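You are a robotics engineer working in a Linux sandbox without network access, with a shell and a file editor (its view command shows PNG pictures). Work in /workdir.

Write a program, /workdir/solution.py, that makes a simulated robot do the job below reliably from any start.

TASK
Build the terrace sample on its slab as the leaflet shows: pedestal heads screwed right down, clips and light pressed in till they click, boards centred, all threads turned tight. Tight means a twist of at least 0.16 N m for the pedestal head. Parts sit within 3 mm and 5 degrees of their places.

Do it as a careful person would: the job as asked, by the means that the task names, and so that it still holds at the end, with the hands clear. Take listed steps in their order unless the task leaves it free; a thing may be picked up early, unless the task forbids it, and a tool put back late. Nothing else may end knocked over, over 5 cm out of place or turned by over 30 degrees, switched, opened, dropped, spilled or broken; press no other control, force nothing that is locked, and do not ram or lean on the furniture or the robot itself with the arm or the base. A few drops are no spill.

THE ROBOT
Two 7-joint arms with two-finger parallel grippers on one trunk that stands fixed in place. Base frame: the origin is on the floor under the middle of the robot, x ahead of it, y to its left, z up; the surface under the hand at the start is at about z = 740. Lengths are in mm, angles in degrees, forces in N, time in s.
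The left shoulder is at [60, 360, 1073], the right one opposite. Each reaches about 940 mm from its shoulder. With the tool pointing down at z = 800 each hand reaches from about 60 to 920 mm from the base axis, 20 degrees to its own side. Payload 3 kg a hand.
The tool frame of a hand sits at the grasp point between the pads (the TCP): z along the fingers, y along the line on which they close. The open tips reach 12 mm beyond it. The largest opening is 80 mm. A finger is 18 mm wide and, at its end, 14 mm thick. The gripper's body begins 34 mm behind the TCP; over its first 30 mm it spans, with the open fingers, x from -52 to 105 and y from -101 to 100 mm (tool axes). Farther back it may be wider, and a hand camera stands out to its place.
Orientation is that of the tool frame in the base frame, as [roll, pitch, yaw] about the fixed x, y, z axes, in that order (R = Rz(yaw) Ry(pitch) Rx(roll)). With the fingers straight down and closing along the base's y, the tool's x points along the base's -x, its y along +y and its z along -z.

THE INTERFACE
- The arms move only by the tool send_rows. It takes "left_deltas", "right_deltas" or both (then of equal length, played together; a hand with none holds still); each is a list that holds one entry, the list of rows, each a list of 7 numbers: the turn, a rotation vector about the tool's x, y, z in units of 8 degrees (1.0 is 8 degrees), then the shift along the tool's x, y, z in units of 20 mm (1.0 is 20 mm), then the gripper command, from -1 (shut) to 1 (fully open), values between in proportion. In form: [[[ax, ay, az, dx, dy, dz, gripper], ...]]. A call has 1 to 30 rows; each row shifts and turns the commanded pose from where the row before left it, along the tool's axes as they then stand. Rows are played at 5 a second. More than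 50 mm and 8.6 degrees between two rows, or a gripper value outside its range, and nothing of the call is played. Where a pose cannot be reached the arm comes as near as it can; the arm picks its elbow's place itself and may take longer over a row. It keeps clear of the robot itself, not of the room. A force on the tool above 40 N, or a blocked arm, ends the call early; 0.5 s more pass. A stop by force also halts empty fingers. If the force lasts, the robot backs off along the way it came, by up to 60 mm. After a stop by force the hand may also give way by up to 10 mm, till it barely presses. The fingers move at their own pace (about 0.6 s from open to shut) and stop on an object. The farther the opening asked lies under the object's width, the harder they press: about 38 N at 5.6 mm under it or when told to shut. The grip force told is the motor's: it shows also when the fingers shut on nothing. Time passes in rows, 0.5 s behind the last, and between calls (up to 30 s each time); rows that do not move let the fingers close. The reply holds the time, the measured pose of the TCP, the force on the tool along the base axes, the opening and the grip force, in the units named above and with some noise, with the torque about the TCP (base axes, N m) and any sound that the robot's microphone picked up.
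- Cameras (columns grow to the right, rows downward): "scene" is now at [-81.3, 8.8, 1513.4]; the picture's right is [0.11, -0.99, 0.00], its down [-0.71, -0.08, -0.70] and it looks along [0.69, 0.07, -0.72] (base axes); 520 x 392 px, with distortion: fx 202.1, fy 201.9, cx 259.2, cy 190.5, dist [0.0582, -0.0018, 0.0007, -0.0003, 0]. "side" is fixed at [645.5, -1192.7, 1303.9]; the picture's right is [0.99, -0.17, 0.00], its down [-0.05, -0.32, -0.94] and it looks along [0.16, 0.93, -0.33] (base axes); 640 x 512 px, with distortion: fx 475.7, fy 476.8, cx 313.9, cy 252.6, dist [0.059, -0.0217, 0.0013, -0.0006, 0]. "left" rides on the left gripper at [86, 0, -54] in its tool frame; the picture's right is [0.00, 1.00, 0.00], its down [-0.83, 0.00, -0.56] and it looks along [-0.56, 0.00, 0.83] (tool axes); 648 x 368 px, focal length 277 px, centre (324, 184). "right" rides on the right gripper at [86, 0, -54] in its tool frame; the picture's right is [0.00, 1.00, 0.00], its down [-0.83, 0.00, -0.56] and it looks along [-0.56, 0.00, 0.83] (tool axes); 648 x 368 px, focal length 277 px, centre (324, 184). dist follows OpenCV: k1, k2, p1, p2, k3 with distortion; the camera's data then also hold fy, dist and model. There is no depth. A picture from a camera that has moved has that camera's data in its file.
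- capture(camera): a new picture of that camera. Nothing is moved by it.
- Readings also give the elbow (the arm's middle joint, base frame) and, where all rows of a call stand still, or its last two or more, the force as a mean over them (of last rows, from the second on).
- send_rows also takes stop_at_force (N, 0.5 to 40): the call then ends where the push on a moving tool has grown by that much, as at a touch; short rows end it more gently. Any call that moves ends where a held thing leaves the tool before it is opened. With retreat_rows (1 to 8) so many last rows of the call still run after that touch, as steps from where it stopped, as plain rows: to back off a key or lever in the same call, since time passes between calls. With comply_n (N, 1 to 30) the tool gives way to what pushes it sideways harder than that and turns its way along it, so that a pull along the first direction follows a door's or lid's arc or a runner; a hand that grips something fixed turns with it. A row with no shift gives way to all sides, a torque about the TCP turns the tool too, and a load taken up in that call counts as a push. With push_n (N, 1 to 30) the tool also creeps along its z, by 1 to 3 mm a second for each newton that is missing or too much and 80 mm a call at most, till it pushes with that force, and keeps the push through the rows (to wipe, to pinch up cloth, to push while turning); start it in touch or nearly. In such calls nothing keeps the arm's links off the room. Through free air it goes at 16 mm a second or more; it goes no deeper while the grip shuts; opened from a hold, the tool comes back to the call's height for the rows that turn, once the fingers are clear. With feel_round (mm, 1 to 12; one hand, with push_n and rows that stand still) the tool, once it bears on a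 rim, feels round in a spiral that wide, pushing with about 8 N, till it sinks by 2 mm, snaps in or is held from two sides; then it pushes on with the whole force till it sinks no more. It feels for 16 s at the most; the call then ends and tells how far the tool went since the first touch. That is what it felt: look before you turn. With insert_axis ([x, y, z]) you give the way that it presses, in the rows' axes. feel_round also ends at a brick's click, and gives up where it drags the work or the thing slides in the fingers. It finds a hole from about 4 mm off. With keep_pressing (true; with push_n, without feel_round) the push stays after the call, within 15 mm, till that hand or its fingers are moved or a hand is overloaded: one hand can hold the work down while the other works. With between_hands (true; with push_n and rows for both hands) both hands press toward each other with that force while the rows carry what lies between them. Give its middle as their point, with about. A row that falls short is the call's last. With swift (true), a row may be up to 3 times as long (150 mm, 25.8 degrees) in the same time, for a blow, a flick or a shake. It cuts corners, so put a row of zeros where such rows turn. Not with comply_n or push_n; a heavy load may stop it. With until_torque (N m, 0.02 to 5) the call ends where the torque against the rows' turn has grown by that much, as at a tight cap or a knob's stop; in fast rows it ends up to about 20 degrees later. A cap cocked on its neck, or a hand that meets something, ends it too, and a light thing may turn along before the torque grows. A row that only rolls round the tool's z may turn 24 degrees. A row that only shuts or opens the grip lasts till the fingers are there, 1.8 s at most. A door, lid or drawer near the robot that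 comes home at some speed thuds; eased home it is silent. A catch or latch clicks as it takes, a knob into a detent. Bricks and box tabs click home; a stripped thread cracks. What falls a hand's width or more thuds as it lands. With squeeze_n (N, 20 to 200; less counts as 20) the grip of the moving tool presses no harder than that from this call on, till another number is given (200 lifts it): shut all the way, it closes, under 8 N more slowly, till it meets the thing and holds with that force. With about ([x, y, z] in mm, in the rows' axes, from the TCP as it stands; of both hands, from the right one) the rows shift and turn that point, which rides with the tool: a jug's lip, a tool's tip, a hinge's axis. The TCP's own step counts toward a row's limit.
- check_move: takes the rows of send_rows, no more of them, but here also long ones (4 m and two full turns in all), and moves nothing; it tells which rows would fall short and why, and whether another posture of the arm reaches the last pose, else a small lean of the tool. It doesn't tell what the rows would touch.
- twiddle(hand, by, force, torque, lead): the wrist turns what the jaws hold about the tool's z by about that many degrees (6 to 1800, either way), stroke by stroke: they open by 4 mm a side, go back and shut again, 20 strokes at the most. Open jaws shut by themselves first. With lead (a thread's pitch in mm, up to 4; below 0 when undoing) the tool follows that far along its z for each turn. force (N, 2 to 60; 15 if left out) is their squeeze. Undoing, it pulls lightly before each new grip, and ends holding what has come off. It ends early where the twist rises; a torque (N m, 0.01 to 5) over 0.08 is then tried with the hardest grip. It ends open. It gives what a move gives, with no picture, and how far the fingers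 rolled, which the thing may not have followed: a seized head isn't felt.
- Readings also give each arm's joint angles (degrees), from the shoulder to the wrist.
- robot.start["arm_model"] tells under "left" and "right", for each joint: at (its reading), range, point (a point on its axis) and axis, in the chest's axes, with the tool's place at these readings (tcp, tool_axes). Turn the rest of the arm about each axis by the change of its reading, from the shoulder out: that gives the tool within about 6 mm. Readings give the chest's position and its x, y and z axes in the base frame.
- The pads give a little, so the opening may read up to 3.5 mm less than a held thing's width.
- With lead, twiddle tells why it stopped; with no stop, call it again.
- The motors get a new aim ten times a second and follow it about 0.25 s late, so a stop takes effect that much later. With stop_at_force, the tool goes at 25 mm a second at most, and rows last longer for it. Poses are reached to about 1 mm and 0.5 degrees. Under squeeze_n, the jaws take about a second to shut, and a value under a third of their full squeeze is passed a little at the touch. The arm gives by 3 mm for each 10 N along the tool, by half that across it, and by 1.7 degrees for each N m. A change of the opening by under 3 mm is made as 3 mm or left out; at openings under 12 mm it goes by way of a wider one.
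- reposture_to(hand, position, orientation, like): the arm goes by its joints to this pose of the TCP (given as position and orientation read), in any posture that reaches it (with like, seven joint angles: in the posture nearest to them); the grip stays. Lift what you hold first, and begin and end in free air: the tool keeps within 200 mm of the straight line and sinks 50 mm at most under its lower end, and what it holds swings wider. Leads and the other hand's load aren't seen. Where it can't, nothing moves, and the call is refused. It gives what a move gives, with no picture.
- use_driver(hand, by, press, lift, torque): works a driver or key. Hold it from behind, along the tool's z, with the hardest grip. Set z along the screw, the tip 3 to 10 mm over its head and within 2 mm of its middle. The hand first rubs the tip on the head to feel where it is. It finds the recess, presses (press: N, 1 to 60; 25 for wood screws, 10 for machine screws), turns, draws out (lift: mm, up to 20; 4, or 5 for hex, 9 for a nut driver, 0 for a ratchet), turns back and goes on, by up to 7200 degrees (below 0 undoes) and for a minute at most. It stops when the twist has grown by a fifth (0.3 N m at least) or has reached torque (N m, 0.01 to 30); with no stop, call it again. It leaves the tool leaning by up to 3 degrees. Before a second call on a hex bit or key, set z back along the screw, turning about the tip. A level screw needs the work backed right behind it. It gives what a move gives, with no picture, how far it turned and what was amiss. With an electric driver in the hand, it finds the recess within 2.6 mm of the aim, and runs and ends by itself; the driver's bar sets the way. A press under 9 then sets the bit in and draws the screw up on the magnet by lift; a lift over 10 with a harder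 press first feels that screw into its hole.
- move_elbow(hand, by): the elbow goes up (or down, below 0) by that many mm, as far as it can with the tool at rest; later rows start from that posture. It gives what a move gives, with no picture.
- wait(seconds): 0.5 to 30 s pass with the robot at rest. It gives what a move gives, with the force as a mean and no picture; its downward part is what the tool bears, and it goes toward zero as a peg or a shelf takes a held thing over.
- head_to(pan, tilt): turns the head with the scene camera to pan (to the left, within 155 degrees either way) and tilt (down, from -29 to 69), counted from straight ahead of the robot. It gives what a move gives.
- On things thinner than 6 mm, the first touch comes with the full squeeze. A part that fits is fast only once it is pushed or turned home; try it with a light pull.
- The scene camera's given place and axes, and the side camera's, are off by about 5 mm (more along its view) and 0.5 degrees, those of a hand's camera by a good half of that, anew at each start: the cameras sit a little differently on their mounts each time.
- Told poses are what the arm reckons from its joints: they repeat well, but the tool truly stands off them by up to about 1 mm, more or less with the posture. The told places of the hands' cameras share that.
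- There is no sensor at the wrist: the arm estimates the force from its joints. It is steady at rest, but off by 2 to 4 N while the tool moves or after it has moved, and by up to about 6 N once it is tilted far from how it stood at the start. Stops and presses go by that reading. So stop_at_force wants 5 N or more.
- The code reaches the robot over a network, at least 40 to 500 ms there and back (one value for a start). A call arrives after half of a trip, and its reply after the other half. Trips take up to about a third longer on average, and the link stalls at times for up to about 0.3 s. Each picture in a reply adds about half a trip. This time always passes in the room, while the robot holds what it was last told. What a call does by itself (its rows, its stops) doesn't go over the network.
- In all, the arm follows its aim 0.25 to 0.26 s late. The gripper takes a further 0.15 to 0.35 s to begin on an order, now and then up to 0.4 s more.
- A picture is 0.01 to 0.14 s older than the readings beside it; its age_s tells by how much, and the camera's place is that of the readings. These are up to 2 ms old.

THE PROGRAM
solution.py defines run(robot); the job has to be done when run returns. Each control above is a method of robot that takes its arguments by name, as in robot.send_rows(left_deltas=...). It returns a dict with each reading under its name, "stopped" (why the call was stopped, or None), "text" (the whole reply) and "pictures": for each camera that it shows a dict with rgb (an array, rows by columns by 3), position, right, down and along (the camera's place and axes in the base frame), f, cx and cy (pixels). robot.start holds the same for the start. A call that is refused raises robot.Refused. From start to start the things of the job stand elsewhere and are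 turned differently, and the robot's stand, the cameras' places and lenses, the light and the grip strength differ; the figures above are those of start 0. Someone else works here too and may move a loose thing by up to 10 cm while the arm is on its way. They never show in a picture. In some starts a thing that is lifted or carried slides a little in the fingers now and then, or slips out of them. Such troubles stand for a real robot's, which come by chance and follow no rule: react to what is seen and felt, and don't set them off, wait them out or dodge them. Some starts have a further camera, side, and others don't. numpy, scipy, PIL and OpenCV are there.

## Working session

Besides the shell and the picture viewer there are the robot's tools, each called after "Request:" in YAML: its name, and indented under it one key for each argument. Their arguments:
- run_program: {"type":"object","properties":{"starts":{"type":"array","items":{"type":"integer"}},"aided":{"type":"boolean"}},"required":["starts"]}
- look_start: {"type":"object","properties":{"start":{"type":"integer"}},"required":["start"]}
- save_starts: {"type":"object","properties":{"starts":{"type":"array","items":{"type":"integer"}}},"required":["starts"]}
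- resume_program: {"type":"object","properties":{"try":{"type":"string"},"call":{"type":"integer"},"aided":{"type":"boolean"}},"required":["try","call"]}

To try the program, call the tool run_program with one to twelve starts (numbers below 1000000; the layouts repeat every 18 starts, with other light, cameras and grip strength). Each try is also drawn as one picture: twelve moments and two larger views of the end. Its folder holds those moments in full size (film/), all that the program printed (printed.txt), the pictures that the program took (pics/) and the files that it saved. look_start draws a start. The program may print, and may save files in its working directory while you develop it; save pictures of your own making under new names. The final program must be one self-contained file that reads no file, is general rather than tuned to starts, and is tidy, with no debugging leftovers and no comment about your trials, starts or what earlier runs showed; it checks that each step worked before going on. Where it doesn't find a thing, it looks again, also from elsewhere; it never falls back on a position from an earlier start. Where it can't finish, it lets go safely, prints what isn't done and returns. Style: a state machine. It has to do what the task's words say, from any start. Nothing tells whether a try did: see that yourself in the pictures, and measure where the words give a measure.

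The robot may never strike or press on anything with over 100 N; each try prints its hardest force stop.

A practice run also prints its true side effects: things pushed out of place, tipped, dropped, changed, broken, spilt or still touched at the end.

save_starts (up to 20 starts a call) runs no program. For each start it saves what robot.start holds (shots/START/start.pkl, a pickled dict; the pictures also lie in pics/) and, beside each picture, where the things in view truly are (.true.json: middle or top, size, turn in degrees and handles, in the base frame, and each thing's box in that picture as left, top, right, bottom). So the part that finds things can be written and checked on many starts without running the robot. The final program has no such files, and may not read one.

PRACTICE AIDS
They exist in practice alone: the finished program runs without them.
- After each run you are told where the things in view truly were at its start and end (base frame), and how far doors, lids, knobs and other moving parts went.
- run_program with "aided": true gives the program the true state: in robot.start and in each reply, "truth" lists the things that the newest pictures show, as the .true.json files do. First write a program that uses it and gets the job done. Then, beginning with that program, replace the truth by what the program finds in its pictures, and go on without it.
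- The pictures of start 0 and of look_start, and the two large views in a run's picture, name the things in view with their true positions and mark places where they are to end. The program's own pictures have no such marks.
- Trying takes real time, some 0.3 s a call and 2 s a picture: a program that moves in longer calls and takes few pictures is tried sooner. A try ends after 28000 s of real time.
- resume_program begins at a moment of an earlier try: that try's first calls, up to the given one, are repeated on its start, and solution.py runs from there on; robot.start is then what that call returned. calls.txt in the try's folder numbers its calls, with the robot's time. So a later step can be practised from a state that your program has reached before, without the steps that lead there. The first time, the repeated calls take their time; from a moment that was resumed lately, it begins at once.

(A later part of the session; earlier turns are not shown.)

```bash
cd /workdir && cat dev/p6_job.py
```

```text
# ---------------------------------------------------------------- the job

HOVER = 70.0            # how high over its place a part is held for a last look
CLEARANCE = 22.0        # between a travelling hand or its load and the things under it
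HELD_FAST = 16.0        # N: a part that takes more to lift is caught on something
PRESS_LIMIT = 33.0      # N
PITCH, STROKE = 4.0, 250.0
TIGHT = 0.45            # N m: well over what is asked, as the reading is noisy
CENTRED = 1.1           # mm
PATIENCE = 14           # how often a state may be entered for one seat


class State(Enum):
    FIND_SLAB = auto()
    CALIBRATE = auto()
    SURVEY = auto()
    DRAW_SLAB = auto()
    CHOOSE = auto()
    SEARCH = auto()
    FIND_FALLEN = auto()
    DRAG = auto()
    SIGHT = auto()
    GRASP = auto()
    CARRY = auto()
    LOWER = auto()
    PRESS = auto()
    RELEASE = auto()
    SCREW = auto()
    PUSH = auto()
    CHECK = auto()
    RETURN_SLAB = auto()
    CENTRE = auto()
    RECOVER = auto()
    GIVE_UP = auto()
    PARK = auto()
    DONE = auto()


class Job:
    """The state machine. Each state is the method of its name, which returns the next state or raises Trouble."""

    def __init__(self, robot):
        self.link = Link(robot)
        self.arms = [Arm(self.link, side) for side in ("left", "right")]
        self.world = World()
        self.seats = leaflet_steps()
        self.stage = State.FIND_SLAB    # where to go on after a setback
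        self.seat = self.plan = None    # the seat being filled, and how
        self.vacated = []               # (kind, place) of the parts taken so far
        self.lost = None                # the part that fell, where it was last known to be
        self.visits = Counter()         # of each state, for each seat
        self.shot = None                # the newest picture

    def run(self):
        state = State.FIND_SLAB
        while state is not State.DONE:
            state = self.step(state)

    def step(self, state):
        ending = state in (State.GIVE_UP, State.PARK)
        self.visits[state, self.seat] += 1
        if self.visits[state, self.seat] > PATIENCE and not ending:
            return State.GIVE_UP
        try:
            return getattr(self, state.name.lower())()
        except Trouble as trouble:
            print(f"{state.name}: {trouble}")
            if ending:
                return State.PARK if state is State.GIVE_UP else State.DONE
            self.visits[State.RECOVER, self.seat] += trouble.weight - 1
            return State.RECOVER

    # ------------------------------------------------------------ moves and looks that several states share

    def parking(self, arm):
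        return pose((450, 480 * arm.sign, 1000), DOWN)

    def travel(self, arm, goal, rest=0, land=True):
        """Bring a hand to a pose, over everything that lies between. If it isn't to land, it stays that high."""
        ceiling = self.world.ceiling(arm.aim[:3, 3], goal[:3, 3]) + CLEARANCE
        load = arm.load.local if arm.load else None
        ends = []
        for tool in (arm.aim, goal):
            lowest = lowest_point(tool, arm.opening)
            if arm.load:
                lowest = min(lowest, apply(tool @ load, arm.load.kind.skin)[:, 2].min())
            ends.append(shift(z=max(0.0, ceiling - lowest)) @ tool)
        arm.move(*ends, *[goal] * land, rest=rest)

    def make_room_for(self, arm):
        for other in self.arms:
            if other is not arm and norm((other.aim - self.parking(other))[:3, 3]) > 10:
                self.travel(other, self.parking(other))

    def viewpoint(self, arm, point, distance, axes):
        """From where to look at a point: farther off if the hand has no room at that distance. None if from nowhere."""
        for further in range(0, 200, 25):
            tool = arm.view(point, distance + further, axes)
            if tool is None or self.world.room(tool, arm.opening, self.world.obstacles()) > 10:
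                return tool
        return None

    def look(self, arm, point, distance, axes=None):
        tool = self.viewpoint(arm, point, distance, arm.facing(point) if axes is None else axes)
        if tool is None:
            raise Trouble(f"the {arm.side} camera can't get a view of {np.round(point)}")
        self.make_room_for(arm)
        self.travel(arm, tool, rest=2)
        if abs(arm.read("joint angles")[2]) > WOUND_UP and not arm.load:
            self.travel(arm, pose((560, 450 * arm.sign, 1000), DOWN))       # here the upper arm stands upright
            arm.unwind()
            self.travel(arm, tool, rest=2)
        self.shot = arm.shoot()
        return self.shot

    def nearer_arm(self, point):
        return min(self.arms, key=lambda arm: norm(point - arm.shoulder))

    def overviews(self):
        """Pictures of the table, from several places and in several turns."""
        for x, y, distance, yaw in ((730, -270, 370, 90), (730, 370, 370, -90), (690, 40, 330, 30), (600, -230, 250, 0),
                                    (840, -290, 280, 60), (840, 380, 280, -60), (690, -470, 330, 0), (690, 90, 300, -100)):
            point = np.array([x, y, self.world.table])
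            yield self.look(self.nearer_arm(point), point, distance, turn("z", yaw) @ DOWN)

    def look_round(self, point, distance):
        """Pictures of a point from three sides, or from those of them that the hand gets to."""
        arm = self.nearer_arm(point)
        views = [arm.facing(point, yaw * arm.sign) for yaw in (85, -5, -95)]
        views = [axes for axes in views if self.viewpoint(arm, point, distance, axes) is not None]
        return [self.look(arm, point, distance, axes) for axes in views]

    def find_slab_again(self, arm):
        """Bring the slab's pose up to date from the newest picture, or else from a wider view."""
        if not self.world.track(self.shot) and not self.world.track(self.look(arm, self.world.slab.middle, 330)):
            raise Trouble("the slab can't be made out")

    def lose(self, part, how):
        """Note that a part has to be found anew, and return the trouble to raise."""
        part.pass_to(None)
        self.lost = part
        self.world.parts = [other for other in self.world.parts if other is not part]
        return Trouble(f"the {part.kind.name} {how}")

    def place_of(self, seat):
        return (seat.on.part if seat.on else self.world.slab).pose @ seat.local

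    @property
    def goal(self):
        return self.place_of(self.seat) if self.plan.resting_place is None else self.plan.resting_place

    # ------------------------------------------------------------ getting ready

    def find_slab(self):
        first = [arm.shoot(self.link.robot.start["pictures"][arm.side]) for arm in self.arms]
        for shot in itertools.chain(first, self.overviews()):
            for place in spot(shot, SLAB, TABLE_Z)[:2]:
                result = fit([shot], Part(SLAB, place), [], (8, 8, 0.5, 0, 0, 3))
                if result.good and result.count > 60:
                    self.world.slab = Part(SLAB, result.pose)
                    self.world.parts = [self.world.slab]
                    return State.CALIBRATE
        raise Trouble("the slab isn't to be seen")

    def calibrate(self):
        """Find how each camera truly sits on its hand, from three views of the slab."""
        slab = self.world.slab
        for arm, height_slack in zip(self.arms, (0.6, 0.3)):
            arm.mount = np.eye(4)
            shots = [self.look(arm, slab.middle, distance, arm.facing(slab.at, yaw * arm.sign, lean))
                     for yaw, lean, distance in ((60, 10, 230), (0, 15, 300), (-60, 0, 220))]
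            result = fit(shots, slab, [], (8, 8, height_slack, 0, 0, 2), 12, mount_slack=(3, 3, 4, 0.6, 0.6, 0.6))
            if result.share < 0.65:
                raise Trouble("the views of the slab don't agree")
            slab.pose, arm.mount = result.pose, result.mount
        self.world.table, self.world.slab_home = slab.at[2], slab.pose
        return State.SURVEY

    def survey(self):
        """Look over both sides of the table, and further till both joists are known, as each has its own seat."""
        self.stage = State.SURVEY
        for number, shot in enumerate(self.overviews(), 1):
            self.world.scan(shot, *(LOOSE_KINDS if number <= 2 else [JOIST]))
            if number >= 2 and JOIST not in self.missing_kinds():
                break
        return State.DRAW_SLAB

    def studs_in_reach(self, slab_place, spare):
        hold = HEAD.holds[0].tool(HEAD.opening)
        points = [(slab_place @ seat.local @ hold)[:3, 3] for seat in self.seats if seat.kind is HEAD]
        return all(max(arm.spare_reach(pose(point, arm.facing(point))) for arm in self.arms) > spare for point in points)

    def together(self, way, rows, **options):
        """Shift both hands alike. Tells whether the move was stopped."""
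        shifts = [pose(np.multiply(way, row / rows)) for row in range(1, rows + 1)]
        deltas = {f"{arm.side}_deltas": arm.rows([step @ arm.aim for step in shifts]) for arm in self.arms}
        stopped = self.link.send(**deltas, **options)
        if stopped:
            for arm in self.arms:
                arm.aim = arm.pose
        return bool(stopped)

    def draw_slab(self):
        """Draw the slab nearer by its two front pedestals, till an upright hand reaches every stud."""
        self.stage, slab = State.DRAW_SLAB, self.world.slab
        if self.studs_in_reach(slab.pose, 4):
            return State.CHOOSE
        pull = next((mm for mm in range(10, 130, 5) if self.studs_in_reach(shift(-mm) @ slab.pose, 10)), 130)
        for arm in self.arms:
            over = slab.pose @ flat(-88, 80 * arm.sign, 90, -90 * arm.sign) @ pose(axes=DOWN)
            arm.opening = 58
            self.travel(arm, shift(y=120 * arm.sign, z=30) @ over)
            arm.move(over, rest=1)
        if self.together((0, 0, -47), 8, stop_at_force=TOUCH + 3):
            raise Trouble("a finger met a pedestal")
        for arm in self.arms:
            arm.opening = 0
        self.together((0, 0, 0), 4, squeeze_n=200)
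        held = all(abs(arm.width - 41.5) < 4 for arm in self.arms)
        if held:
            self.together((-pull, 0, 0), pull // 5)
            slab.pose = shift(-pull) @ slab.pose
        for arm in self.arms:
            arm.opening = 58
        self.together((0, 0, 0), 4)
        self.together((0, 0, 60), 3)
        self.look(self.arms[1], slab.middle, 260)
        self.find_slab_again(self.arms[1])
        if not self.studs_in_reach(slab.pose, 4):
            raise Trouble("the slab didn't follow")
        return State.CHOOSE

    # ------------------------------------------------------------ fetching a part

    def choose(self):
        """Pick the next seat, and the part, hand and hold for it."""
        self.stage, self.plan = State.CHOOSE, None
        self.seat = next((seat for seat in self.seats if seat.part is None), None)
        if self.seat is None:
            return State.RETURN_SLAB
        parts, goal = self.candidates(), self.place_of(self.seat)
        if not parts:
            return State.SEARCH
        dropped = [part for part in parts if part is self.lost]
        self.plan = best_plan(self.world, self.arms, dropped, goal) or best_plan(self.world, self.arms, parts, goal)
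        if self.plan is None and self.seat.kind is not JOIST:
            self.plan = self.relay_plan(parts, goal)
        hemmed_in = self.plan and len(self.plan.part.misses) >= 2 and self.plan.room(self.world) < 3
        return State.SIGHT if self.plan and not hemmed_in else State.DRAG

    def candidates(self):
        """The parts that may fill the seat. A joist goes to the seat on its own side, which an upright hand reaches."""
        parts = sorted(self.world.loose(self.seat.kind), key=lambda part: norm(part.at - self.place_of(self.seat)[:3, 3]))
        return parts[:1] if self.seat.kind is JOIST else parts

    def resting_places(self, part):
        """Free places where a part can be put down: on the slab's middle, or where something was taken from."""
        kind, points = part.kind, self.world.obstacles(part)
        places = [self.world.slab.pose @ shift(z=SLAB_TOP)] if kind in (HEAD, PAD) else []
        places += [place for taken, place in self.vacated if taken is kind]
        for place in places:
            if not Part(kind, place).covers(points[points[:, 2] > place[2, 3] + 3], 4).any():
                yield place
        spots = [place[:3, 3] for _, place in self.vacated if place[2, 3] < self.world.table + 3 and tilt(place) < 1]
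        spots = [spot for spot in spots if np.hypot(*(points - spot)[:, :2].T).min() > kind.size[0] + 20]
        slants = (0,) if kind.period else kind.tilts * part.fallen
        for slant, spot, yaw in itertools.product(slants, spots[:8], range(0, 360, 45)):
            axes = turn("z", yaw) @ turn("y", slant)
            yield pose(spot - UP * (kind.skin @ axes[2]).min(), axes)

    def relay_plan(self, parts, goal):
        """Where a part can't be brought to its seat in one go: a plan to put it down where it can be taken better."""
        for part in parts:
            for place in self.resting_places(part):
                less_upside_down = 95 < tilt(place) < tilt(part.pose) - 20
                if less_upside_down or best_plan(self.world, self.arms, [Part(part.kind, place)], goal):
                    plan = best_plan(self.world, self.arms, [part], place)
                    if plan:
                        plan.resting_place = place
                        return plan
        return None

    def search(self):
        world, kind = self.world, self.seat.kind
        for shot in self.overviews():
            world.review(shot, world.loose(*LOOSE_KINDS))
            world.scan(shot, *self.missing_kinds())
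            if world.loose(kind):
                return State.CHOOSE
        self.lost = Part(kind, world.slab.pose)
        return State.FIND_FALLEN

    def find_fallen(self):
        """Look for a part in whatever way it lies: first where it was lost, then all over the table."""
        world, part = self.world, self.lost
        for x, y in (part.middle[:2], (640, -230), (800, -270), (640, 60), (640, 370), (800, 390), (700, -450)):
            part.pose = flat(x, y, world.table)
            shots = self.look_round(part.middle, 310)
            for shot in shots[1:2]:
                world.track(shot)
                world.review(shot, world.loose(*LOOSE_KINDS))
            guesses = world.guesses(shots, part, 190)
            apart = [guess for index, guess in enumerate(guesses)
                     if all(norm(guess.middle - other.middle) > 45 for other in guesses[:index])]
            if any(self.make_out(part, guess) for guess in apart[:2]):
                break
        else:
            self.lost = None
            raise Trouble(f"no {part.kind.name} is to be seen", weight=5)
        miss = misplacement(part.kind, self.place_of(self.seat), part.pose)
< truncated lines 313-448 >
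...5)

    def home_tool(self):
        """The tool's pose with its load at the goal, and how far over that the fingers have to stay."""
        arm, part = self.plan.arm, self.plan.part
        cost, angle, rise = self.best_placing(self.goal)
        if cost == math.inf:
            raise Trouble(f"the {arm.side} hand has no room at the {part.kind.name}'s place")
        self.plan.turn = angle
        return self.goal @ spin("z", angle) @ inverse(part.local), rise

    def way_back(self):
        """Where the load can be set down again: where it came from, or else at another free place."""
        origin = self.vacated[-1][1]
        places = itertools.chain([origin], self.resting_places(self.plan.part))
        return next((place for place in places if self.best_placing(place)[0] < math.inf), origin)

    def carry(self):
        """Bring the part over its place, and see both of them in one picture."""
        world, arm, part = self.world, self.plan.arm, self.plan.part
        tool, _ = self.home_tool()
        aside = np.zeros(3)
        if part.kind.period:
            across = self.goal[:3, 1]
            toward = arm.shoulder if part.kind is JOIST else apply(world.slab.pose, (-20, 0, 0))
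            aside = 80 * across * np.sign(across @ (toward - self.goal[:3, 3]))
        hover = pose(aside + HOVER * UP) @ tool
        inward = (hover - arm.aim)[0, 3]
        if part.kind in BOARDS and inward > 20:     # away from the table's edge first
            self.travel(arm, shift(inward) @ arm.aim, land=False)
        self.travel(arm, hover, rest=2)
        self.shot = arm.shoot()
        part.pose = world.fit_in_hand(self.shot, part)
        if self.plan.resting_place is None:
            self.find_slab_again(arm)
            if self.seat.on:
                world.refine(self.shot, self.seat.on.part)
        return State.LOWER

    def lower(self):
        """Let the part down till it bears, wriggling it off any rim. After a setback, try a little to each side too."""
        arm, kind = self.plan.arm, self.plan.part.kind
        tool, rise = self.home_tool()
        seated = self.plan.resting_place is None
        deepest, enough = tool[2, 3] + rise - 3, tool[2, 3] + max(rise, seated * kind.rest) + 2
        self.link.snaps = 0
        arm.move(shift(z=kind.entry + 35) @ tool, step=30)
        for x, y in ((0, 0), (2.5, 0), (-2.5, 0), (0, 2.5), (0, -2.5))[:5 if self.plan.setbacks else 1]:
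            aimed = pose(tool[:3, :3] @ (x, y, 0) * (1, 1, 0)) @ tool
            arm.approach(shift(z=kind.entry + 8) @ aimed, shift(z=rise - 3) @ aimed, step=3)
            if seated and not self.link.snaps and arm.pose[2, 3] > enough:
                arm.wriggle()
                arm.move(shift(z=min(0, deepest - arm.aim[2, 3])) @ arm.aim, step=2.5, stop_at_force=TOUCH - 2)
            if self.link.snaps or arm.pose[2, 3] < enough:
                return State.PRESS if kind.clicks and seated and not rise else State.RELEASE
            if arm.move(shift(z=kind.entry + 14) @ aimed, step=5, stop_at_force=HELD_FAST):
                break
        raise Trouble(f"the {kind.name} doesn't go into its place")

    def press_down(self, arm):
        """Press till a click. Under load the hand drifts away from its shoulder, so it is steered against that."""
        inward = -turn("z", arm.bearing(arm.pose[:3, 3]))[:, 0]
        for _ in range(12):
            force = arm.read("force") - arm.free_force
            if self.link.snaps or force[2] > PRESS_LIMIT:
                break
            arm.move(pose(2.5 * (0.15 * inward - UP) + 0.08 * force * (1, 1, 0)) @ arm.aim)
        arm.move(arm.pose, step=8)

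    def press(self):
        self.press_down(self.plan.arm)
        self.plan.fast = self.link.snaps > 0
        return State.RELEASE

    def release(self):
        """Stop pressing, so that the hand doesn't sink as it opens, and let go."""
        arm, part = self.plan.arm, self.plan.part
        seated = self.plan.resting_place is None
        arm.move(shift(z=max(0.0, (arm.pose - arm.aim)[2, 3] - 0.3)) @ arm.aim)
        arm.load = None
        part.pass_to(self.world.slab if seated else None)
        arm.grip(part.kind.opening)
        if seated and part.kind is HEAD:
            return State.SCREW
        part.pose = self.goal @ spin("z", self.plan.turn)
        arm.move(arm.aim @ shift(z=-35), step=18)
        return State.CHECK if seated else State.CHOOSE

    def screw(self):
        """Turn the head down stroke by stroke, with a grip so light that it slips before the slab would turn."""
        arm, head = self.plan.arm, self.plan.part
        lowest = (self.goal @ HEAD.holds[0].tool(HEAD.opening))[:3, 3]
        height = max(0.0, head.at[2] - self.goal[2, 3])
        reach = {hand: hand.spare_reach(pose(lowest, hand.facing(lowest))) for hand in self.arms}
        if reach[arm] < min(3, max(reach.values())):
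            arm.move(arm.aim @ shift(z=-55), step=18)
            arm = self.plan.arm = max(reach, key=reach.get)
            self.make_room_for(arm)
        at_head = norm(arm.aim[:3, 3] - lowest - height * UP) < 15
        upright = pose(lowest + height * UP, turn("z", arm.angles(arm.aim)[0]) @ DOWN if at_head else arm.facing(lowest))
        arm.opening = HEAD.opening
        if not at_head:
            self.travel(arm, shift(z=60) @ upright)
            if arm.approach(shift(z=45) @ upright, upright, step=5):
                raise Trouble("a finger met the head")
        arm.move(upright)
        if tilt(arm.pose) < 177:
            raise Trouble("the hand doesn't stand upright over the head")
        first_yaw = arm.middle_yaw(lowest) + STROKE / 2
        for _ in range(9):
            arm.roll(arm.angles(arm.aim)[0] - first_yaw)
            arm.grip(0, squeeze=20)
            if abs(arm.width - HEAD.width) > 3.5:
                raise Trouble("the jaws didn't close on the head")
            stopped = arm.roll(STROKE, min(height, PITCH * STROKE / 360), until_torque=TIGHT)
            self.plan.fast = stopped and first_yaw - arm.angles(arm.pose)[0] < 30
            height = max(0.0, arm.aim[2, 3] - lowest[2])
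            arm.grip(HEAD.opening)
            if self.plan.fast:
                head.pose = self.goal
                arm.move(shift(z=55) @ arm.aim, step=18)
                return State.CHECK
        raise Trouble("the head doesn't get tight")

    def push(self):
        """Press home, with the shut fingertips, a part that sits in its hole but wasn't heard to click."""
        arm, part = self.plan.arm, self.plan.part
        top = Part(TOUCH_POINT, pose(self.goal[:3, 3] + part.kind.size[2] * UP))
        plan = best_plan(self.world, [arm], [top], top.pose)
        if plan is None:
            raise Trouble(f"the {part.kind.name} is out of reach")
        arm.opening, self.link.snaps = 0, 0
        self.travel(arm, shift(z=35) @ plan.tool)
        met = arm.approach(shift(z=15) @ plan.tool, shift(z=-8) @ plan.tool, step=3)
        if met:
            self.press_down(arm)
        self.plan.fast = met and (self.link.snaps > 0 or arm.pose[2, 3] < plan.tool[2, 3] + 0.5)
        arm.move(shift(z=35) @ arm.aim, step=18)
        arm.opening, part.pose = part.kind.opening, self.goal
        if not self.plan.fast:
            raise self.lose(part, "doesn't go home")
        return State.CHECK

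    def check(self):
        """See that the part sits where it belongs; if it doesn't seem to, look from another side as well."""
        world, arm, part = self.world, self.plan.arm, self.plan.part
        kind = part.kind
        for aside in (0, 50):
            place = slid_toward(kind, self.goal, part.pose)
            axes = arm.aim[:3, :3] if kind.period and not aside else arm.facing(place[:3, 3], aside * arm.sign)
            self.look(arm, apply(place, (0, 0, kind.size[2] / 2)), viewing_distance(kind), axes)
            self.find_slab_again(arm)
            place = slid_toward(kind, self.goal, part.pose) @ spin("z", self.plan.turn)
            result = world.find_over(self.shot, part, place)
            miss = misplacement(kind, place, result.pose)
            if result.good and norm(miss) < 2.3:
                break
        part.pose = result.pose
        if not result.good:
            raise self.lose(part, "isn't at its place")
        if norm(miss[:2]) < 2.5 and (kind is HEAD or kind.clicks) and (miss[2] > 4 or not self.plan.fast):
            return State.SCREW if kind is HEAD else State.PUSH
        if norm(miss) > 2.3 and not self.plan.fast:
            part.pass_to(None)
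            raise Trouble(f"the {kind.name} doesn't sit in its place")
        part.pose, self.seat.part = slid_toward(kind, place, result.pose), part
        self.lost = None
        world.refine(self.shot, part)
        if kind in BOARDS:
            self.centre_board(self.seat)
        return State.CHOOSE

    def centre_board(self, seat):
        """Push a board along its clips till both ends stand out alike."""
        world, board = self.world, seat.part
        for attempt in range(4):
            result = fit([self.shot], board, world.parts, (5, 1, 0.3, 0, 0, 0.7), 10, riders=self.riders(seat))
            if not result.good:
                raise Trouble(f"the {board.kind.name} can't be made out")
            self.shift_with_riders(seat, result.pose)
            place = self.place_of(seat)
            off = (inverse(place) @ board.pose)[0, 3]
            if abs(off) < CENTRED + 0.2 * attempt:
                return
            outward = place[:3, 0] * np.sign(off)
            end = place[:3, 3] + outward * (BOARD.size[0] + 9) + 20 * UP
            arm = self.nearer_arm(end)
            tool = pose(end, turn("z", heading(outward) + 180) @ DOWN)
            self.make_room_for(arm)
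            arm.opening = 0
            beside = pose(outward * (abs(off) + 6)) @ tool
            self.travel(arm, shift(z=25) @ beside)
            if arm.move(beside, step=5, stop_at_force=TOUCH):
                raise Trouble(f"a finger met the {board.kind.name}")
            arm.move(pose(2 * outward) @ tool, step=1.5, rest=1)
            arm.move(pose(outward * (outward @ (tool - arm.pose)[:3, 3])) @ arm.aim, step=1, rest=1)
            arm.move(beside, shift(z=40) @ beside, step=15)
            self.shift_with_riders(seat, pose(-abs(off) * outward) @ board.pose)
            arm.opening = BOARD.opening
            self.look_at_sample(arm)
        raise Trouble(f"the {board.kind.name} isn't centred")

    def look_at_sample(self, arm):
        """A picture that shows the ends of the boards together with the label and the front pedestals."""
        self.look(arm, self.world.slab.at + 40 * UP, 320)
        self.find_slab_again(arm)

    def riders(self, seat):
        return [other.part for other in self.seats if other.on is seat and other.part]

    def shift_with_riders(self, seat, place):
        change = place @ inverse(seat.part.pose)
        for part in (seat.part, *self.riders(seat)):
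            part.pose = change @ part.pose

    # ------------------------------------------------------------ finishing

    def return_slab(self):
        """Push the slab back to about where it stood."""
        self.stage, slab = State.RETURN_SLAB, self.world.slab
        way = (inverse(slab.pose) @ self.world.slab_home)[0, 3]
        if way < 30:
            return State.CENTRE
        arm = self.nearer_arm(slab.at)
        self.make_room_for(arm)
        behind = slab.pose @ pose((-SLAB.size[0] - 17, 0, 21.5), turn("y", -12) @ DOWN)
        ahead = slab.pose[:3, 0]
        arm.opening = 80
        self.travel(arm, pose(35 * UP - 25 * ahead) @ behind)
        if arm.move(behind, step=5, stop_at_force=TOUCH):
            raise Trouble("a finger met the slab")
        arm.move(pose((way - 5) * ahead) @ behind, step=3)
        arm.move(pose(15 * UP - 25 * ahead) @ arm.aim, step=10)
        slab.pose = pose((way - 15) * ahead) @ slab.pose
        self.look_at_sample(arm)
        if norm(slab.at - self.world.slab_home[:3, 3]) > 35:
            raise Trouble("the slab didn't go back")
        return State.CENTRE

    def centre(self):
        """A last look at the boards, which pressing in the light or pushing the slab may have shifted."""
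        self.stage = State.CENTRE
        self.look_at_sample(self.nearer_arm(self.world.slab.at))
        for seat in self.seats:
            if seat.kind in BOARDS:
                self.centre_board(seat)
        return State.PARK

    def recover(self):
        """Get the hands free after a setback, and take up the step again."""
        self.link.call("wait", seconds=1)
        for arm in self.arms:
            arm.aim = arm.pose
            if arm.holds_load:
                if not arm.move(shift(z=30) @ arm.aim, step=5, stop_at_force=HELD_FAST):
                    self.plan.setbacks += 1
                    if self.plan.setbacks == 2:
                        self.plan.resting_place = self.way_back()
                        arm.load.misses.append(self.plan.hold)
                    return State.CARRY
                if norm(arm.load.at - self.goal[:3, 3]) < 15:
                    return State.RELEASE
                arm.load.pass_to(None)
            elif arm.load:
                self.lose(arm.load, "fell")
            arm.load = None
            if arm.width > 5 and arm.opening < arm.width - 2:
                arm.grip(min(80, arm.width + 10))
            if arm.aim[2, 3] < self.world.table + 170:
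                arm.move(arm.aim @ shift(z=-50), step=15)
        if self.lost and self.lost not in self.world.parts:
            return State.FIND_FALLEN
        unchecked = self.plan and self.plan.part.bearer is self.world.slab and self.seat.part is None
        return State.CHECK if unchecked else self.stage

    def give_up(self):
        """Tell what is left undone, and bring what is held back over the place that it came from."""
        left = [seat.kind.name for seat in self.seats if seat.part is None]
        print("Not done:", ", ".join(left) or "putting the slab back and the last centring of the boards")
        for arm in self.arms:
            arm.aim = arm.pose
            if arm.holds_load and not arm.move(shift(z=30) @ arm.aim, step=5, stop_at_force=HELD_FAST):
                self.plan.resting_place = self.way_back()
                self.travel(arm, shift(z=25) @ self.home_tool()[0])
        return State.PARK

    def park(self):
        """Set down what is still held, and take the hands away."""
        for arm in self.arms:
            if arm.holds_load:
                arm.move(shift(z=self.world.table - 3 - arm.load.skin[:, 2].min()) @ arm.aim, step=4, stop_at_force=TOUCH)
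            arm.load = None
            if arm.opening < arm.width - 2:
                arm.grip(min(80, arm.width + 10))
            self.travel(arm, self.parking(arm))
        return State.DONE


def viewing_distance(kind):
    return 260 if kind.period else 155


def run(robot):
    Job(robot).run()
```

View /workdir/tmp/v.png

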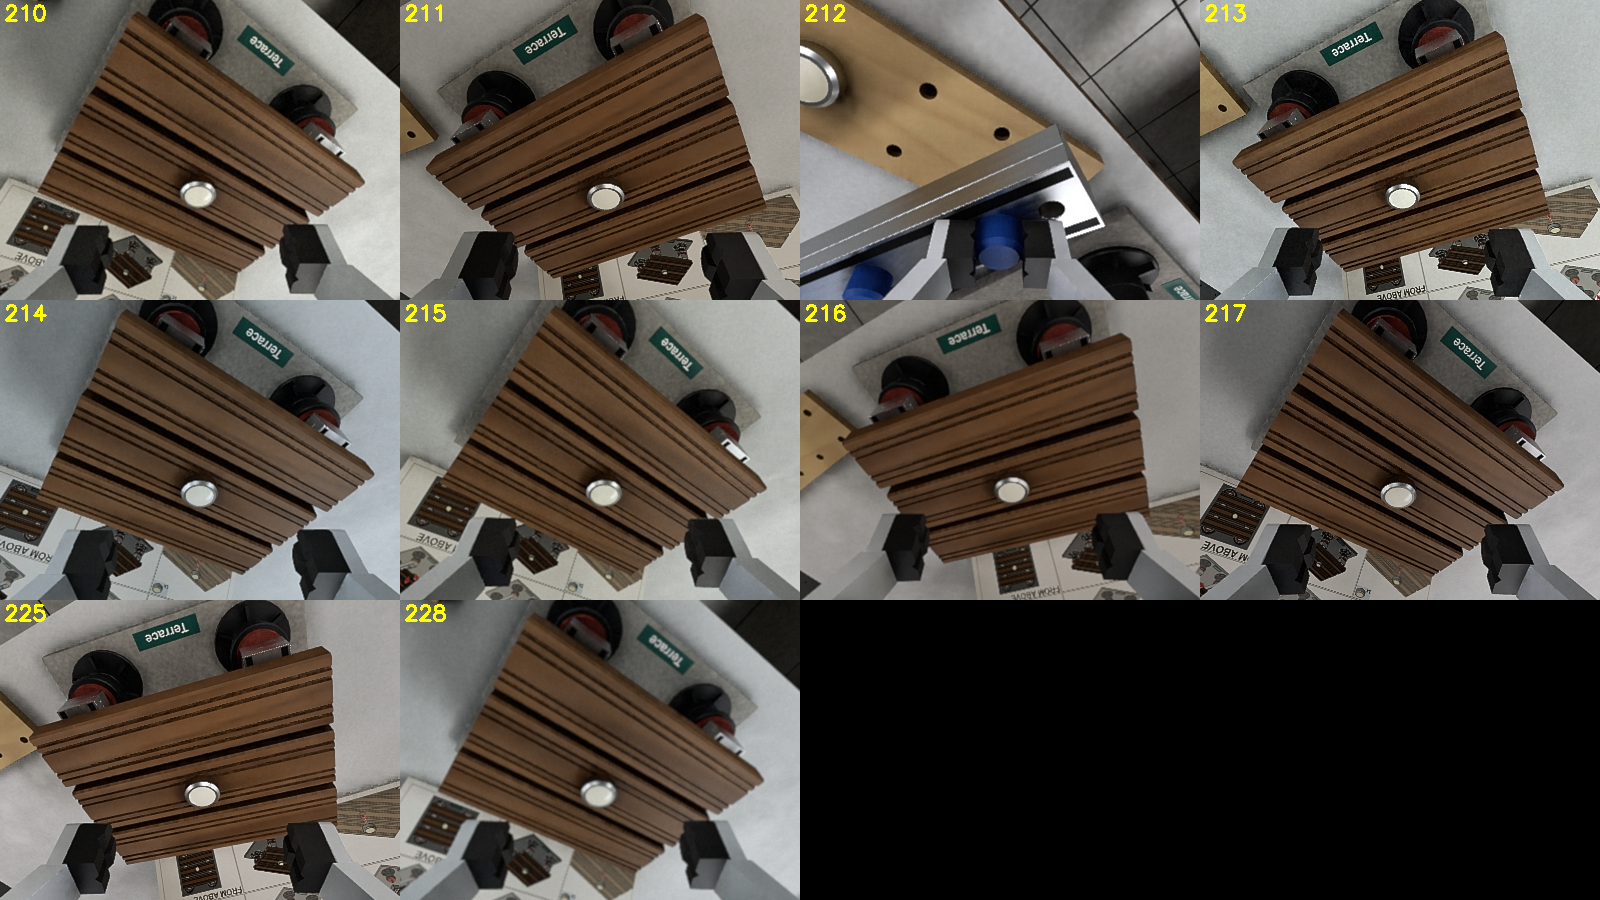

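```bash
cd /workdir && sed -n 310,452p dev/p6_job.py
```

```text
            self.lost = None
            raise Trouble(f"no {part.kind.name} is to be seen", weight=5)
        miss = misplacement(part.kind, self.place_of(self.seat), part.pose)
        if self.plan and self.plan.part is part and not part.fallen and norm(miss[:2]) < 2.5:
            self.plan.resting_place = None
            part.pass_to(world.slab)
            return State.CHECK
        return State.CHOOSE

    def make_out(self, part, guess):
        """See from close by how a part lies that isn't among the known ones, and add it to them if it is there."""
        place = self.world.stray(self.look_round(guess.middle, viewing_distance(part.kind)), guess)
        if place is not None:
            part.pose = place
            self.world.parts.append(part)
        return place is not None

    def missing_kinds(self):
        """The kinds of which fewer parts are known than the sample takes."""
        needed = [HOLDER] + [seat.kind for seat in self.seats]
        return [kind for kind in LOOSE_KINDS if sum(part.kind is kind for part in self.world.parts) < needed.count(kind)]

    def find_again(self, arm, part, axes=None):
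        """Look closely at a loose part and its neighbours."""
        world, kind = self.world, part.kind
        if part.fallen:
            world.parts.remove(part)
            if not self.make_out(part, part):
                raise self.lose(part, "isn't where it was")
            self.make_room_for(arm)
            return
        if axes is None and kind.period:
            axes = min((part.pose[:3, :3] @ turn("z", angle) @ DOWN for angle in kind.turns),
                       key=lambda axes: abs(arm.swing(pose(part.at, axes))))
        shot = self.look(arm, part.middle, viewing_distance(kind), axes)
        near = [other for other in world.loose(*LOOSE_KINDS) if other is not part and norm(other.at - part.at) < 150]
        world.review(shot, near)
        result = world.refit(shot, part, 12)
        part.pose = result.pose
        if not result.good:
            world.parts.remove(part)
        elif kind in BOARDS:
            part.kind = world.board_kind(shot, part)
        world.scan(shot, *self.missing_kinds())
        if not result.good and result.share > 0.35 and not world.loose(kind):
            raise self.lose(part, "doesn't lie as it did")
        if not result.good or part.kind is not kind:
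            raise Trouble(f"the {kind.name} isn't where it was")

    def way_out(self, arm, part):
        """Where to shift a part so that it can be grasped best; out to the side, where no free way is enough."""
        place, points = part.pose, self.world.obstacles(part)
        points = points[points[:, 2] > part.at[2] + 3]
        beside_slab = np.array([self.world.slab.at[0], 480 * arm.sign, part.at[2]])
        options = [(math.inf, 34 * unit(beside_slab - part.at))]
        for angle in range(0, 360, 45):
            way = turn("z", arm.bearing(part.at) + angle)[:, 0]
            for length in (20, 45, 70):
                part.pose = pose(length * way) @ place
                if part.covers(points, 1).any() or part.middle[0] < TABLE_X[0] + 55:
                    break
                part.pose = pose((length - 9) * way) @ place
                plan = best_plan(self.world, self.arms, [part], self.place_of(self.seat))
                if plan:
                    options.append((plan.cost + length, length * way))
                    break
        part.pose = place
        return min(options, key=lambda option: option[0])[1]

    def drag(self):
        """Shift a part that can't be grasped where it lies, with the shut fingertips on its top."""
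        world = self.world
        nearest = min(self.candidates(), key=lambda part: norm(part.at - self.nearer_arm(part.at).shoulder))
        part = self.plan.part if self.plan else nearest
        arm = self.nearer_arm(part.at)
        self.find_again(arm, part)
        before, way = part.at, self.way_out(arm, part)
        for ahead in (-7, 0, 7):
            top = pose(np.append(part.middle[:2], part.skin[:, 2].max()) + ahead * unit(way))
            plan = best_plan(world, [arm], [Part(TOUCH_POINT, top)], pose(way) @ top)
            if plan:
                break
        else:
            raise Trouble(f"the {part.kind.name} is out of reach")
        arm.opening = 0
        self.travel(arm, shift(z=13) @ plan.tool)
        if arm.move(shift(z=min(-10, part.middle[2] - top[2, 3])) @ plan.tool, step=2, stop_at_force=TOUCH):
            arm.move(shift(z=-9) @ arm.aim, pose(way - 9 * UP) @ arm.aim, step=4)
        arm.move(shift(z=30) @ arm.aim, step=10)
        if part.fallen:
            raise self.lose(part, "had to be shifted")
        world.parts.remove(part)
        world.scan(self.look(arm, part.middle + way, 280), *self.missing_kinds())
        if any(norm(other.at - before) < 4 for other in world.loose(part.kind)):
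            raise Trouble(f"the {part.kind.name} didn't follow the fingers")
        return State.CHOOSE

    def sight(self):
        """See from close by where the part lies now, and settle on the hold."""
        plan, kind = self.plan, self.plan.part.kind
        plan.arm.opening = kind.opening
        self.find_again(plan.arm, plan.part, plan.tool[:3, :3])
        better = best_plan(self.world, [plan.arm], [plan.part], self.goal)
        if better is None:
            raise Trouble(f"the fingers have no room at the {kind.name}")
        plan.hold, plan.turn = better.hold, better.turn
        return State.GRASP

    def grasp(self):
        plan, arm, part = self.plan, self.plan.arm, self.plan.part
        part.misses.append(plan.hold)
        tool = plan.centred_tool(self.world)
        skin = apply(inverse(tool), part.skin)
        near = tool @ shift(z=skin[abs(skin[:, 0]) < 20, 2].min() - TIP - 10)
        self.travel(arm, near)
        if part.kind in BOARDS and len(part.misses) < 3 and not self.world.runs_through(arm.shoot(), part):
            raise Trouble(f"the {part.kind.name} has been moved")
        if arm.approach(near, tool, step=5) and norm(arm.pose[:3, 3] - tool[:3, 3]) > 2:
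            raise Trouble(f"a finger met something beside the {part.kind.name}")
        arm.grip(0)
        if abs(arm.width - part.kind.width) > 3.5:
            raise Trouble(f"the jaws didn't close on the {part.kind.name}")
        part.misses.pop()
        self.vacated.append((part.kind, part.pose))
        part.pose = part.pose @ spin("z", plan.turn)
        part.pass_to(arm)
        part.local = shift(y=-apply(part.local, (0, 0, plan.hold.height + 7))[1]) @ part.local
        arm.load = part
        if arm.move(shift(z=20) @ arm.aim, step=5, stop_at_force=HELD_FAST):
            raise Trouble(f"the {part.kind.name} is caught")
        return State.CARRY

    # ------------------------------------------------------------ putting it in its place

    def best_placing(self, place):
        """How the load, as it now sits in the fingers, is best brought to a place: (cost, turn, rise)."""
        arm, part = self.plan.arm, self.plan.part
        return best_turn(self.world, arm, part.kind, place, inverse(part.local), self.world.obstacles(),
                         placing=True, leeway=5)

    def home_tool(self):
        """The tool's pose with its load at the goal, and how far over that the fingers have to stay."""
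        arm, part = self.plan.arm, self.plan.part
```

```bash
cd /workdir && cat dev/p4_arms.py; ls runs | tail -12; cat runs/039_start212/printed.txt
```

```text
# ---------------------------------------------------------------- arms

WRIST_BEHIND, WRIST_ASIDE = 207.0, 88.0     # the wrist's centre, from the TCP
WRIST_REACH = 713.0                         # how far from the shoulder that centre can be
WRIST_SWING = 145.0                         # how far the last joint may turn either way from the middle of its range
STEEPEST = 52.0                             # how far the tool may lean
WOUND_UP = 65.0                             # how far the upper arm may be turned about itself
TOUCH = 7.0                                 # N: the force at which a guarded move ends


class Trouble(Exception):
    """Something didn't go as the present step needs it to. The weight tells as how many setbacks it counts."""

    def __init__(self, text, weight=1):
        super().__init__(text)
        self.weight = weight


class Link:
    """The robot, with its newest readings."""

    def __init__(self, robot):
        self.robot, self.reading = robot, robot.start
        self.snaps = 0      # how many clicks were heard

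    def call(self, control, **arguments):
        try:
            self.reading = getattr(self.robot, control)(**arguments)
        except self.robot.Refused as refusal:
            raise Trouble(f"{control} was refused: {refusal}")

    def send(self, **arguments):
        self.call("send_rows", **arguments)
        self.snaps += any(line.startswith("heard") and ("snap" in line or "click" in line)
                          for line in self.reading["text"].splitlines())
        return self.reading["stopped"]


class Arm:
    """One arm with its gripper and camera. `aim` is the pose last commanded, `pose` the one measured."""

    def __init__(self, link, side):
        self.link, self.side = link, side
        start = link.reading
        self.sign = 1 if side == "left" else -1
        self.shoulder = np.add(start["chest position"], start["arm_model"][side]["point"][0])
        self.aim, self.opening = self.pose, self.width
        self.camera_seat = inverse(self.pose) @ Shot(start["pictures"][side]).told
        self.mount = np.eye(4)      # the camera's true place relative to its told one
        self.load = None
        self.free_force = np.zeros(3)       # the force read before the last approach

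    def read(self, name):
        return np.array(self.link.reading[f"{self.side}_{name}"], float)

    @property
    def pose(self):
        return pose(self.read("position"), Rotation.from_euler("xyz", self.read("orientation"), degrees=True).as_matrix())

    @property
    def width(self):
        return float(self.read("width"))

    @property
    def holds_load(self):
        return self.load is not None and self.width > self.load.kind.width / 2

    def bearing(self, point):
        return heading(np.asarray(point)[:2] - self.shoulder[:2])

    def middle_yaw(self, point):
        """The tool's yaw at which the last joint stands in the middle of its range."""
        return self.bearing(point) - 45 * self.sign

    def angles(self, tool):
        """The tool's yaw, counted so that the last joint can follow it, and its lean as a rotation vector."""
        axis = np.cross(-UP, tool[:3, 2])
        lean = unit(axis) * math.degrees(math.atan2(norm(axis), -tool[2, 2]))
        yaw = heading(twist([0, 0, 0, *-lean])[:3, :3] @ tool[:3, 1]) - 90
        middle = self.middle_yaw(tool[:3, 3])
        return middle + wrap(yaw - middle), lean

    def swing(self, tool):
        return self.angles(tool)[0] - self.middle_yaw(tool[:3, 3])

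    def spare_reach(self, tool):
        """By how many mm the pose lies within the arm's reach."""
        if abs(self.swing(tool)) > WRIST_SWING:
            return -math.inf
        x, y, z = apply(inverse(tool), self.shoulder)
        return WRIST_REACH - math.hypot(math.hypot(x, y) - WRIST_ASIDE, z + WRIST_BEHIND)

    def line(self, start, goal, step):
        """Poses along the straight way between two poses, a row apart."""
        (yaw, lean), (goal_yaw, goal_lean) = self.angles(start), self.angles(goal)
        way = goal[:3, 3] - start[:3, 3]
        rows = max(1, math.ceil(max(norm(way) / step, (abs(goal_yaw - yaw) + norm(goal_lean - lean)) / 8.4)))
        return [twist([*(start[:3, 3] + t * way), *(lean + t * (goal_lean - lean))])
                @ pose(axes=turn("z", yaw + t * (goal_yaw - yaw)) @ DOWN) for t in np.arange(1, rows + 1) / rows]

    def rows(self, poses):
        """The rows that lead through these poses; the aim moves on to the last."""
        rows = []
        for goal in poses:
            step = inverse(self.aim) @ goal
            rows.append([*rotation_vector(step[:3, :3]) / 8, *step[:3, 3] / 20, min(1.0, self.opening / 40 - 1)])
            self.aim = goal
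        return [np.round(rows, 6).tolist()]

    def play(self, poses, **options):
        """Go through the poses. Tells whether the force or torque named in the options ended the move."""
        for first in range(0, len(poses), 30):
            way = unit((poses[-1] - [self.aim, *poses][-2])[:3, 3])
            stopped = self.link.send(**{f"{self.side}_deltas": self.rows(poses[first:first + 30])}, **options)
            if stopped and "row's line" in stopped:
                self.aim = pose(way * (way @ (self.pose - self.aim)[:3, 3])) @ self.aim
            elif stopped or "out of reach" in self.link.reading["text"]:
                self.aim = self.pose
            if self.load and not self.holds_load:
                raise Trouble(f"the {self.load.kind.name} left the fingers")
            if stopped and "asked" in stopped:
                return True
            if stopped:
                raise Trouble(f"the {self.side} arm was stopped: {stopped}", weight=4 if "limit" in stopped else 1)
        return False

    def move(self, *goals, step=45.0, rest=0, **options):
        """Go straight from goal to goal, with a pause at each corner."""
        poses = [self.aim]
        for goal in goals:
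            if not np.allclose(goal, poses[-1], atol=0.02):
                poses += self.line(poses[-1], goal, step) + [goal]
        return self.play(poses[1:-1] + [goals[-1]] * rest, **options)

    def approach(self, near, goal, step):
        """Go to near, and feel on to the goal, less what the hand lags sideways. Tells whether it met something."""
        for _ in range(3):
            self.move(near, step=25, rest=1)
            lag = (near - self.pose)[:3, 3]
            if norm(lag) < 2.5 and norm(rotation_vector((inverse(self.pose) @ near)[:3, :3])) < 1.2:
                break
            self.aim = self.pose
        else:
            raise Trouble(f"the {self.side} hand doesn't get to its place")
        self.free_force = self.read("force")
        way = unit((goal - near)[:3, 3])
        aside = pose(0.8 * (lag - way * (lag @ way)))
        return self.play(self.line(aside @ near, aside @ goal, step), stop_at_force=TOUCH)

    def wriggle(self):
        """Lead the load round in a small circle, turning it to and fro, so that it slips off a rim that it stands on."""
        load, aim = self.aim @ self.load.local, shift(z=-1) @ self.aim
        angles = np.radians(np.arange(0, 450, 45))
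        self.play([load @ flat(1.5 * math.cos(angle), 1.5 * math.sin(angle), 0, 1.2 * math.cos(angle)) @ inverse(load) @ aim
                   for angle in angles] + [aim])

    def roll(self, degrees, advance=0.0, **options):
        """Turn about the tool's z, and advance along it meanwhile."""
        rows = max(1, math.ceil(abs(degrees) / 22.5))
        return self.play([self.aim @ pose((0, 0, share * advance), turn("z", share * degrees))
                          for share in np.arange(1, rows + 1) / rows], **options)

    def unwind(self):
        """Take the plain posture, with the elbow on top. Where that is refused, the arm stays as it is."""
        plain = [-self.sign * self.bearing(self.aim[:3, 3]), 0, 0, 135, 0, 45, float(self.read("joint angles")[6])]
        with suppress(Trouble):
            self.link.call("move_elbow", hand=self.side, by=100)
        with suppress(Trouble):
            self.link.call("reposture_to", hand=self.side, position=self.read("position").tolist(),
                           orientation=self.read("orientation").tolist(), like=plain)
        self.aim = self.pose

    def grip(self, opening, squeeze=200):
        self.opening = opening
        self.play([self.aim], squeeze_n=squeeze)

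    def shoot(self, picture=None):
        shot = Shot(picture or self.link.robot.capture(camera=self.side)["pictures"][self.side], self.mount)
        fingers = [block(None, xs, ys, -zs) for xs, ys, zs in gripper_boxes(self.width)[FINGER_BOXES]]
        shot.fingers = [(fingers, shot.told @ inverse(self.camera_seat) @ pose(axes=DOWN))]
        return shot

    def view(self, point, distance, axes):
        """The pose from which the camera looks at a point, leaning outward as far as the reach asks for, or None."""
        outward = turn("z", self.bearing(point)) @ (0, -1, 0)
        for lean in range(0, 40, 5):
            leaning_axes = turn(outward, lean) @ axes
            tool = pose(point - leaning_axes @ (CAMERA + distance * SIGHT), leaning_axes)
            if self.spare_reach(tool) > 0:
                return tool
        return None

    def facing(self, point, yaw=0.0, lean=0.0):
        """Tool axes with the camera on the shoulder's side of the point (or turned by yaw), leaning outward."""
        return turn("z", self.bearing(point)) @ turn("y", -lean) @ turn("z", yaw) @ DOWN
038_start208
038_start209
039_start210
039_start211
039_start212
039_start213
039_start214
039_start215
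039_start216
039_start217
039_start225
039_start228
PRESS: the right arm was stopped: stopped in row 1 (right hand): the force on the tool passed its limit at 40 N (the readings are from after the stop); the commanded pose is now the measured one
CARRY: the slab can't be made out
LOWER: the right arm was stopped: stopped in row 3 (right hand): the force on the tool passed its limit at 40 N (the readings are from after the stop); the commanded pose is now the measured one
LOWER: the right arm was stopped: stopped in row 3 (right hand): the force on the tool passed its limit at 48 N (the readings are from after the stop); the commanded pose is now the measured one
LOWER: the right arm was stopped: stopped in row 2 (right hand): the force on the tool passed its limit at 51 N (the readings are from after the stop); the commanded pose is now the measured one
Not done: clip, board, board, drilled board, light
```

```bash
cd /workdir && ls runs/039_start212; grep -n "limit\|snap\|click" runs/039_start212/calls.txt | cut -c1-260 | head -30; wc -l runs/039_start212/calls.txt
```

```text
calls.txt
film
film.png
pics
printed.txt
solution.py
473 runs/039_start212/calls.txt
```

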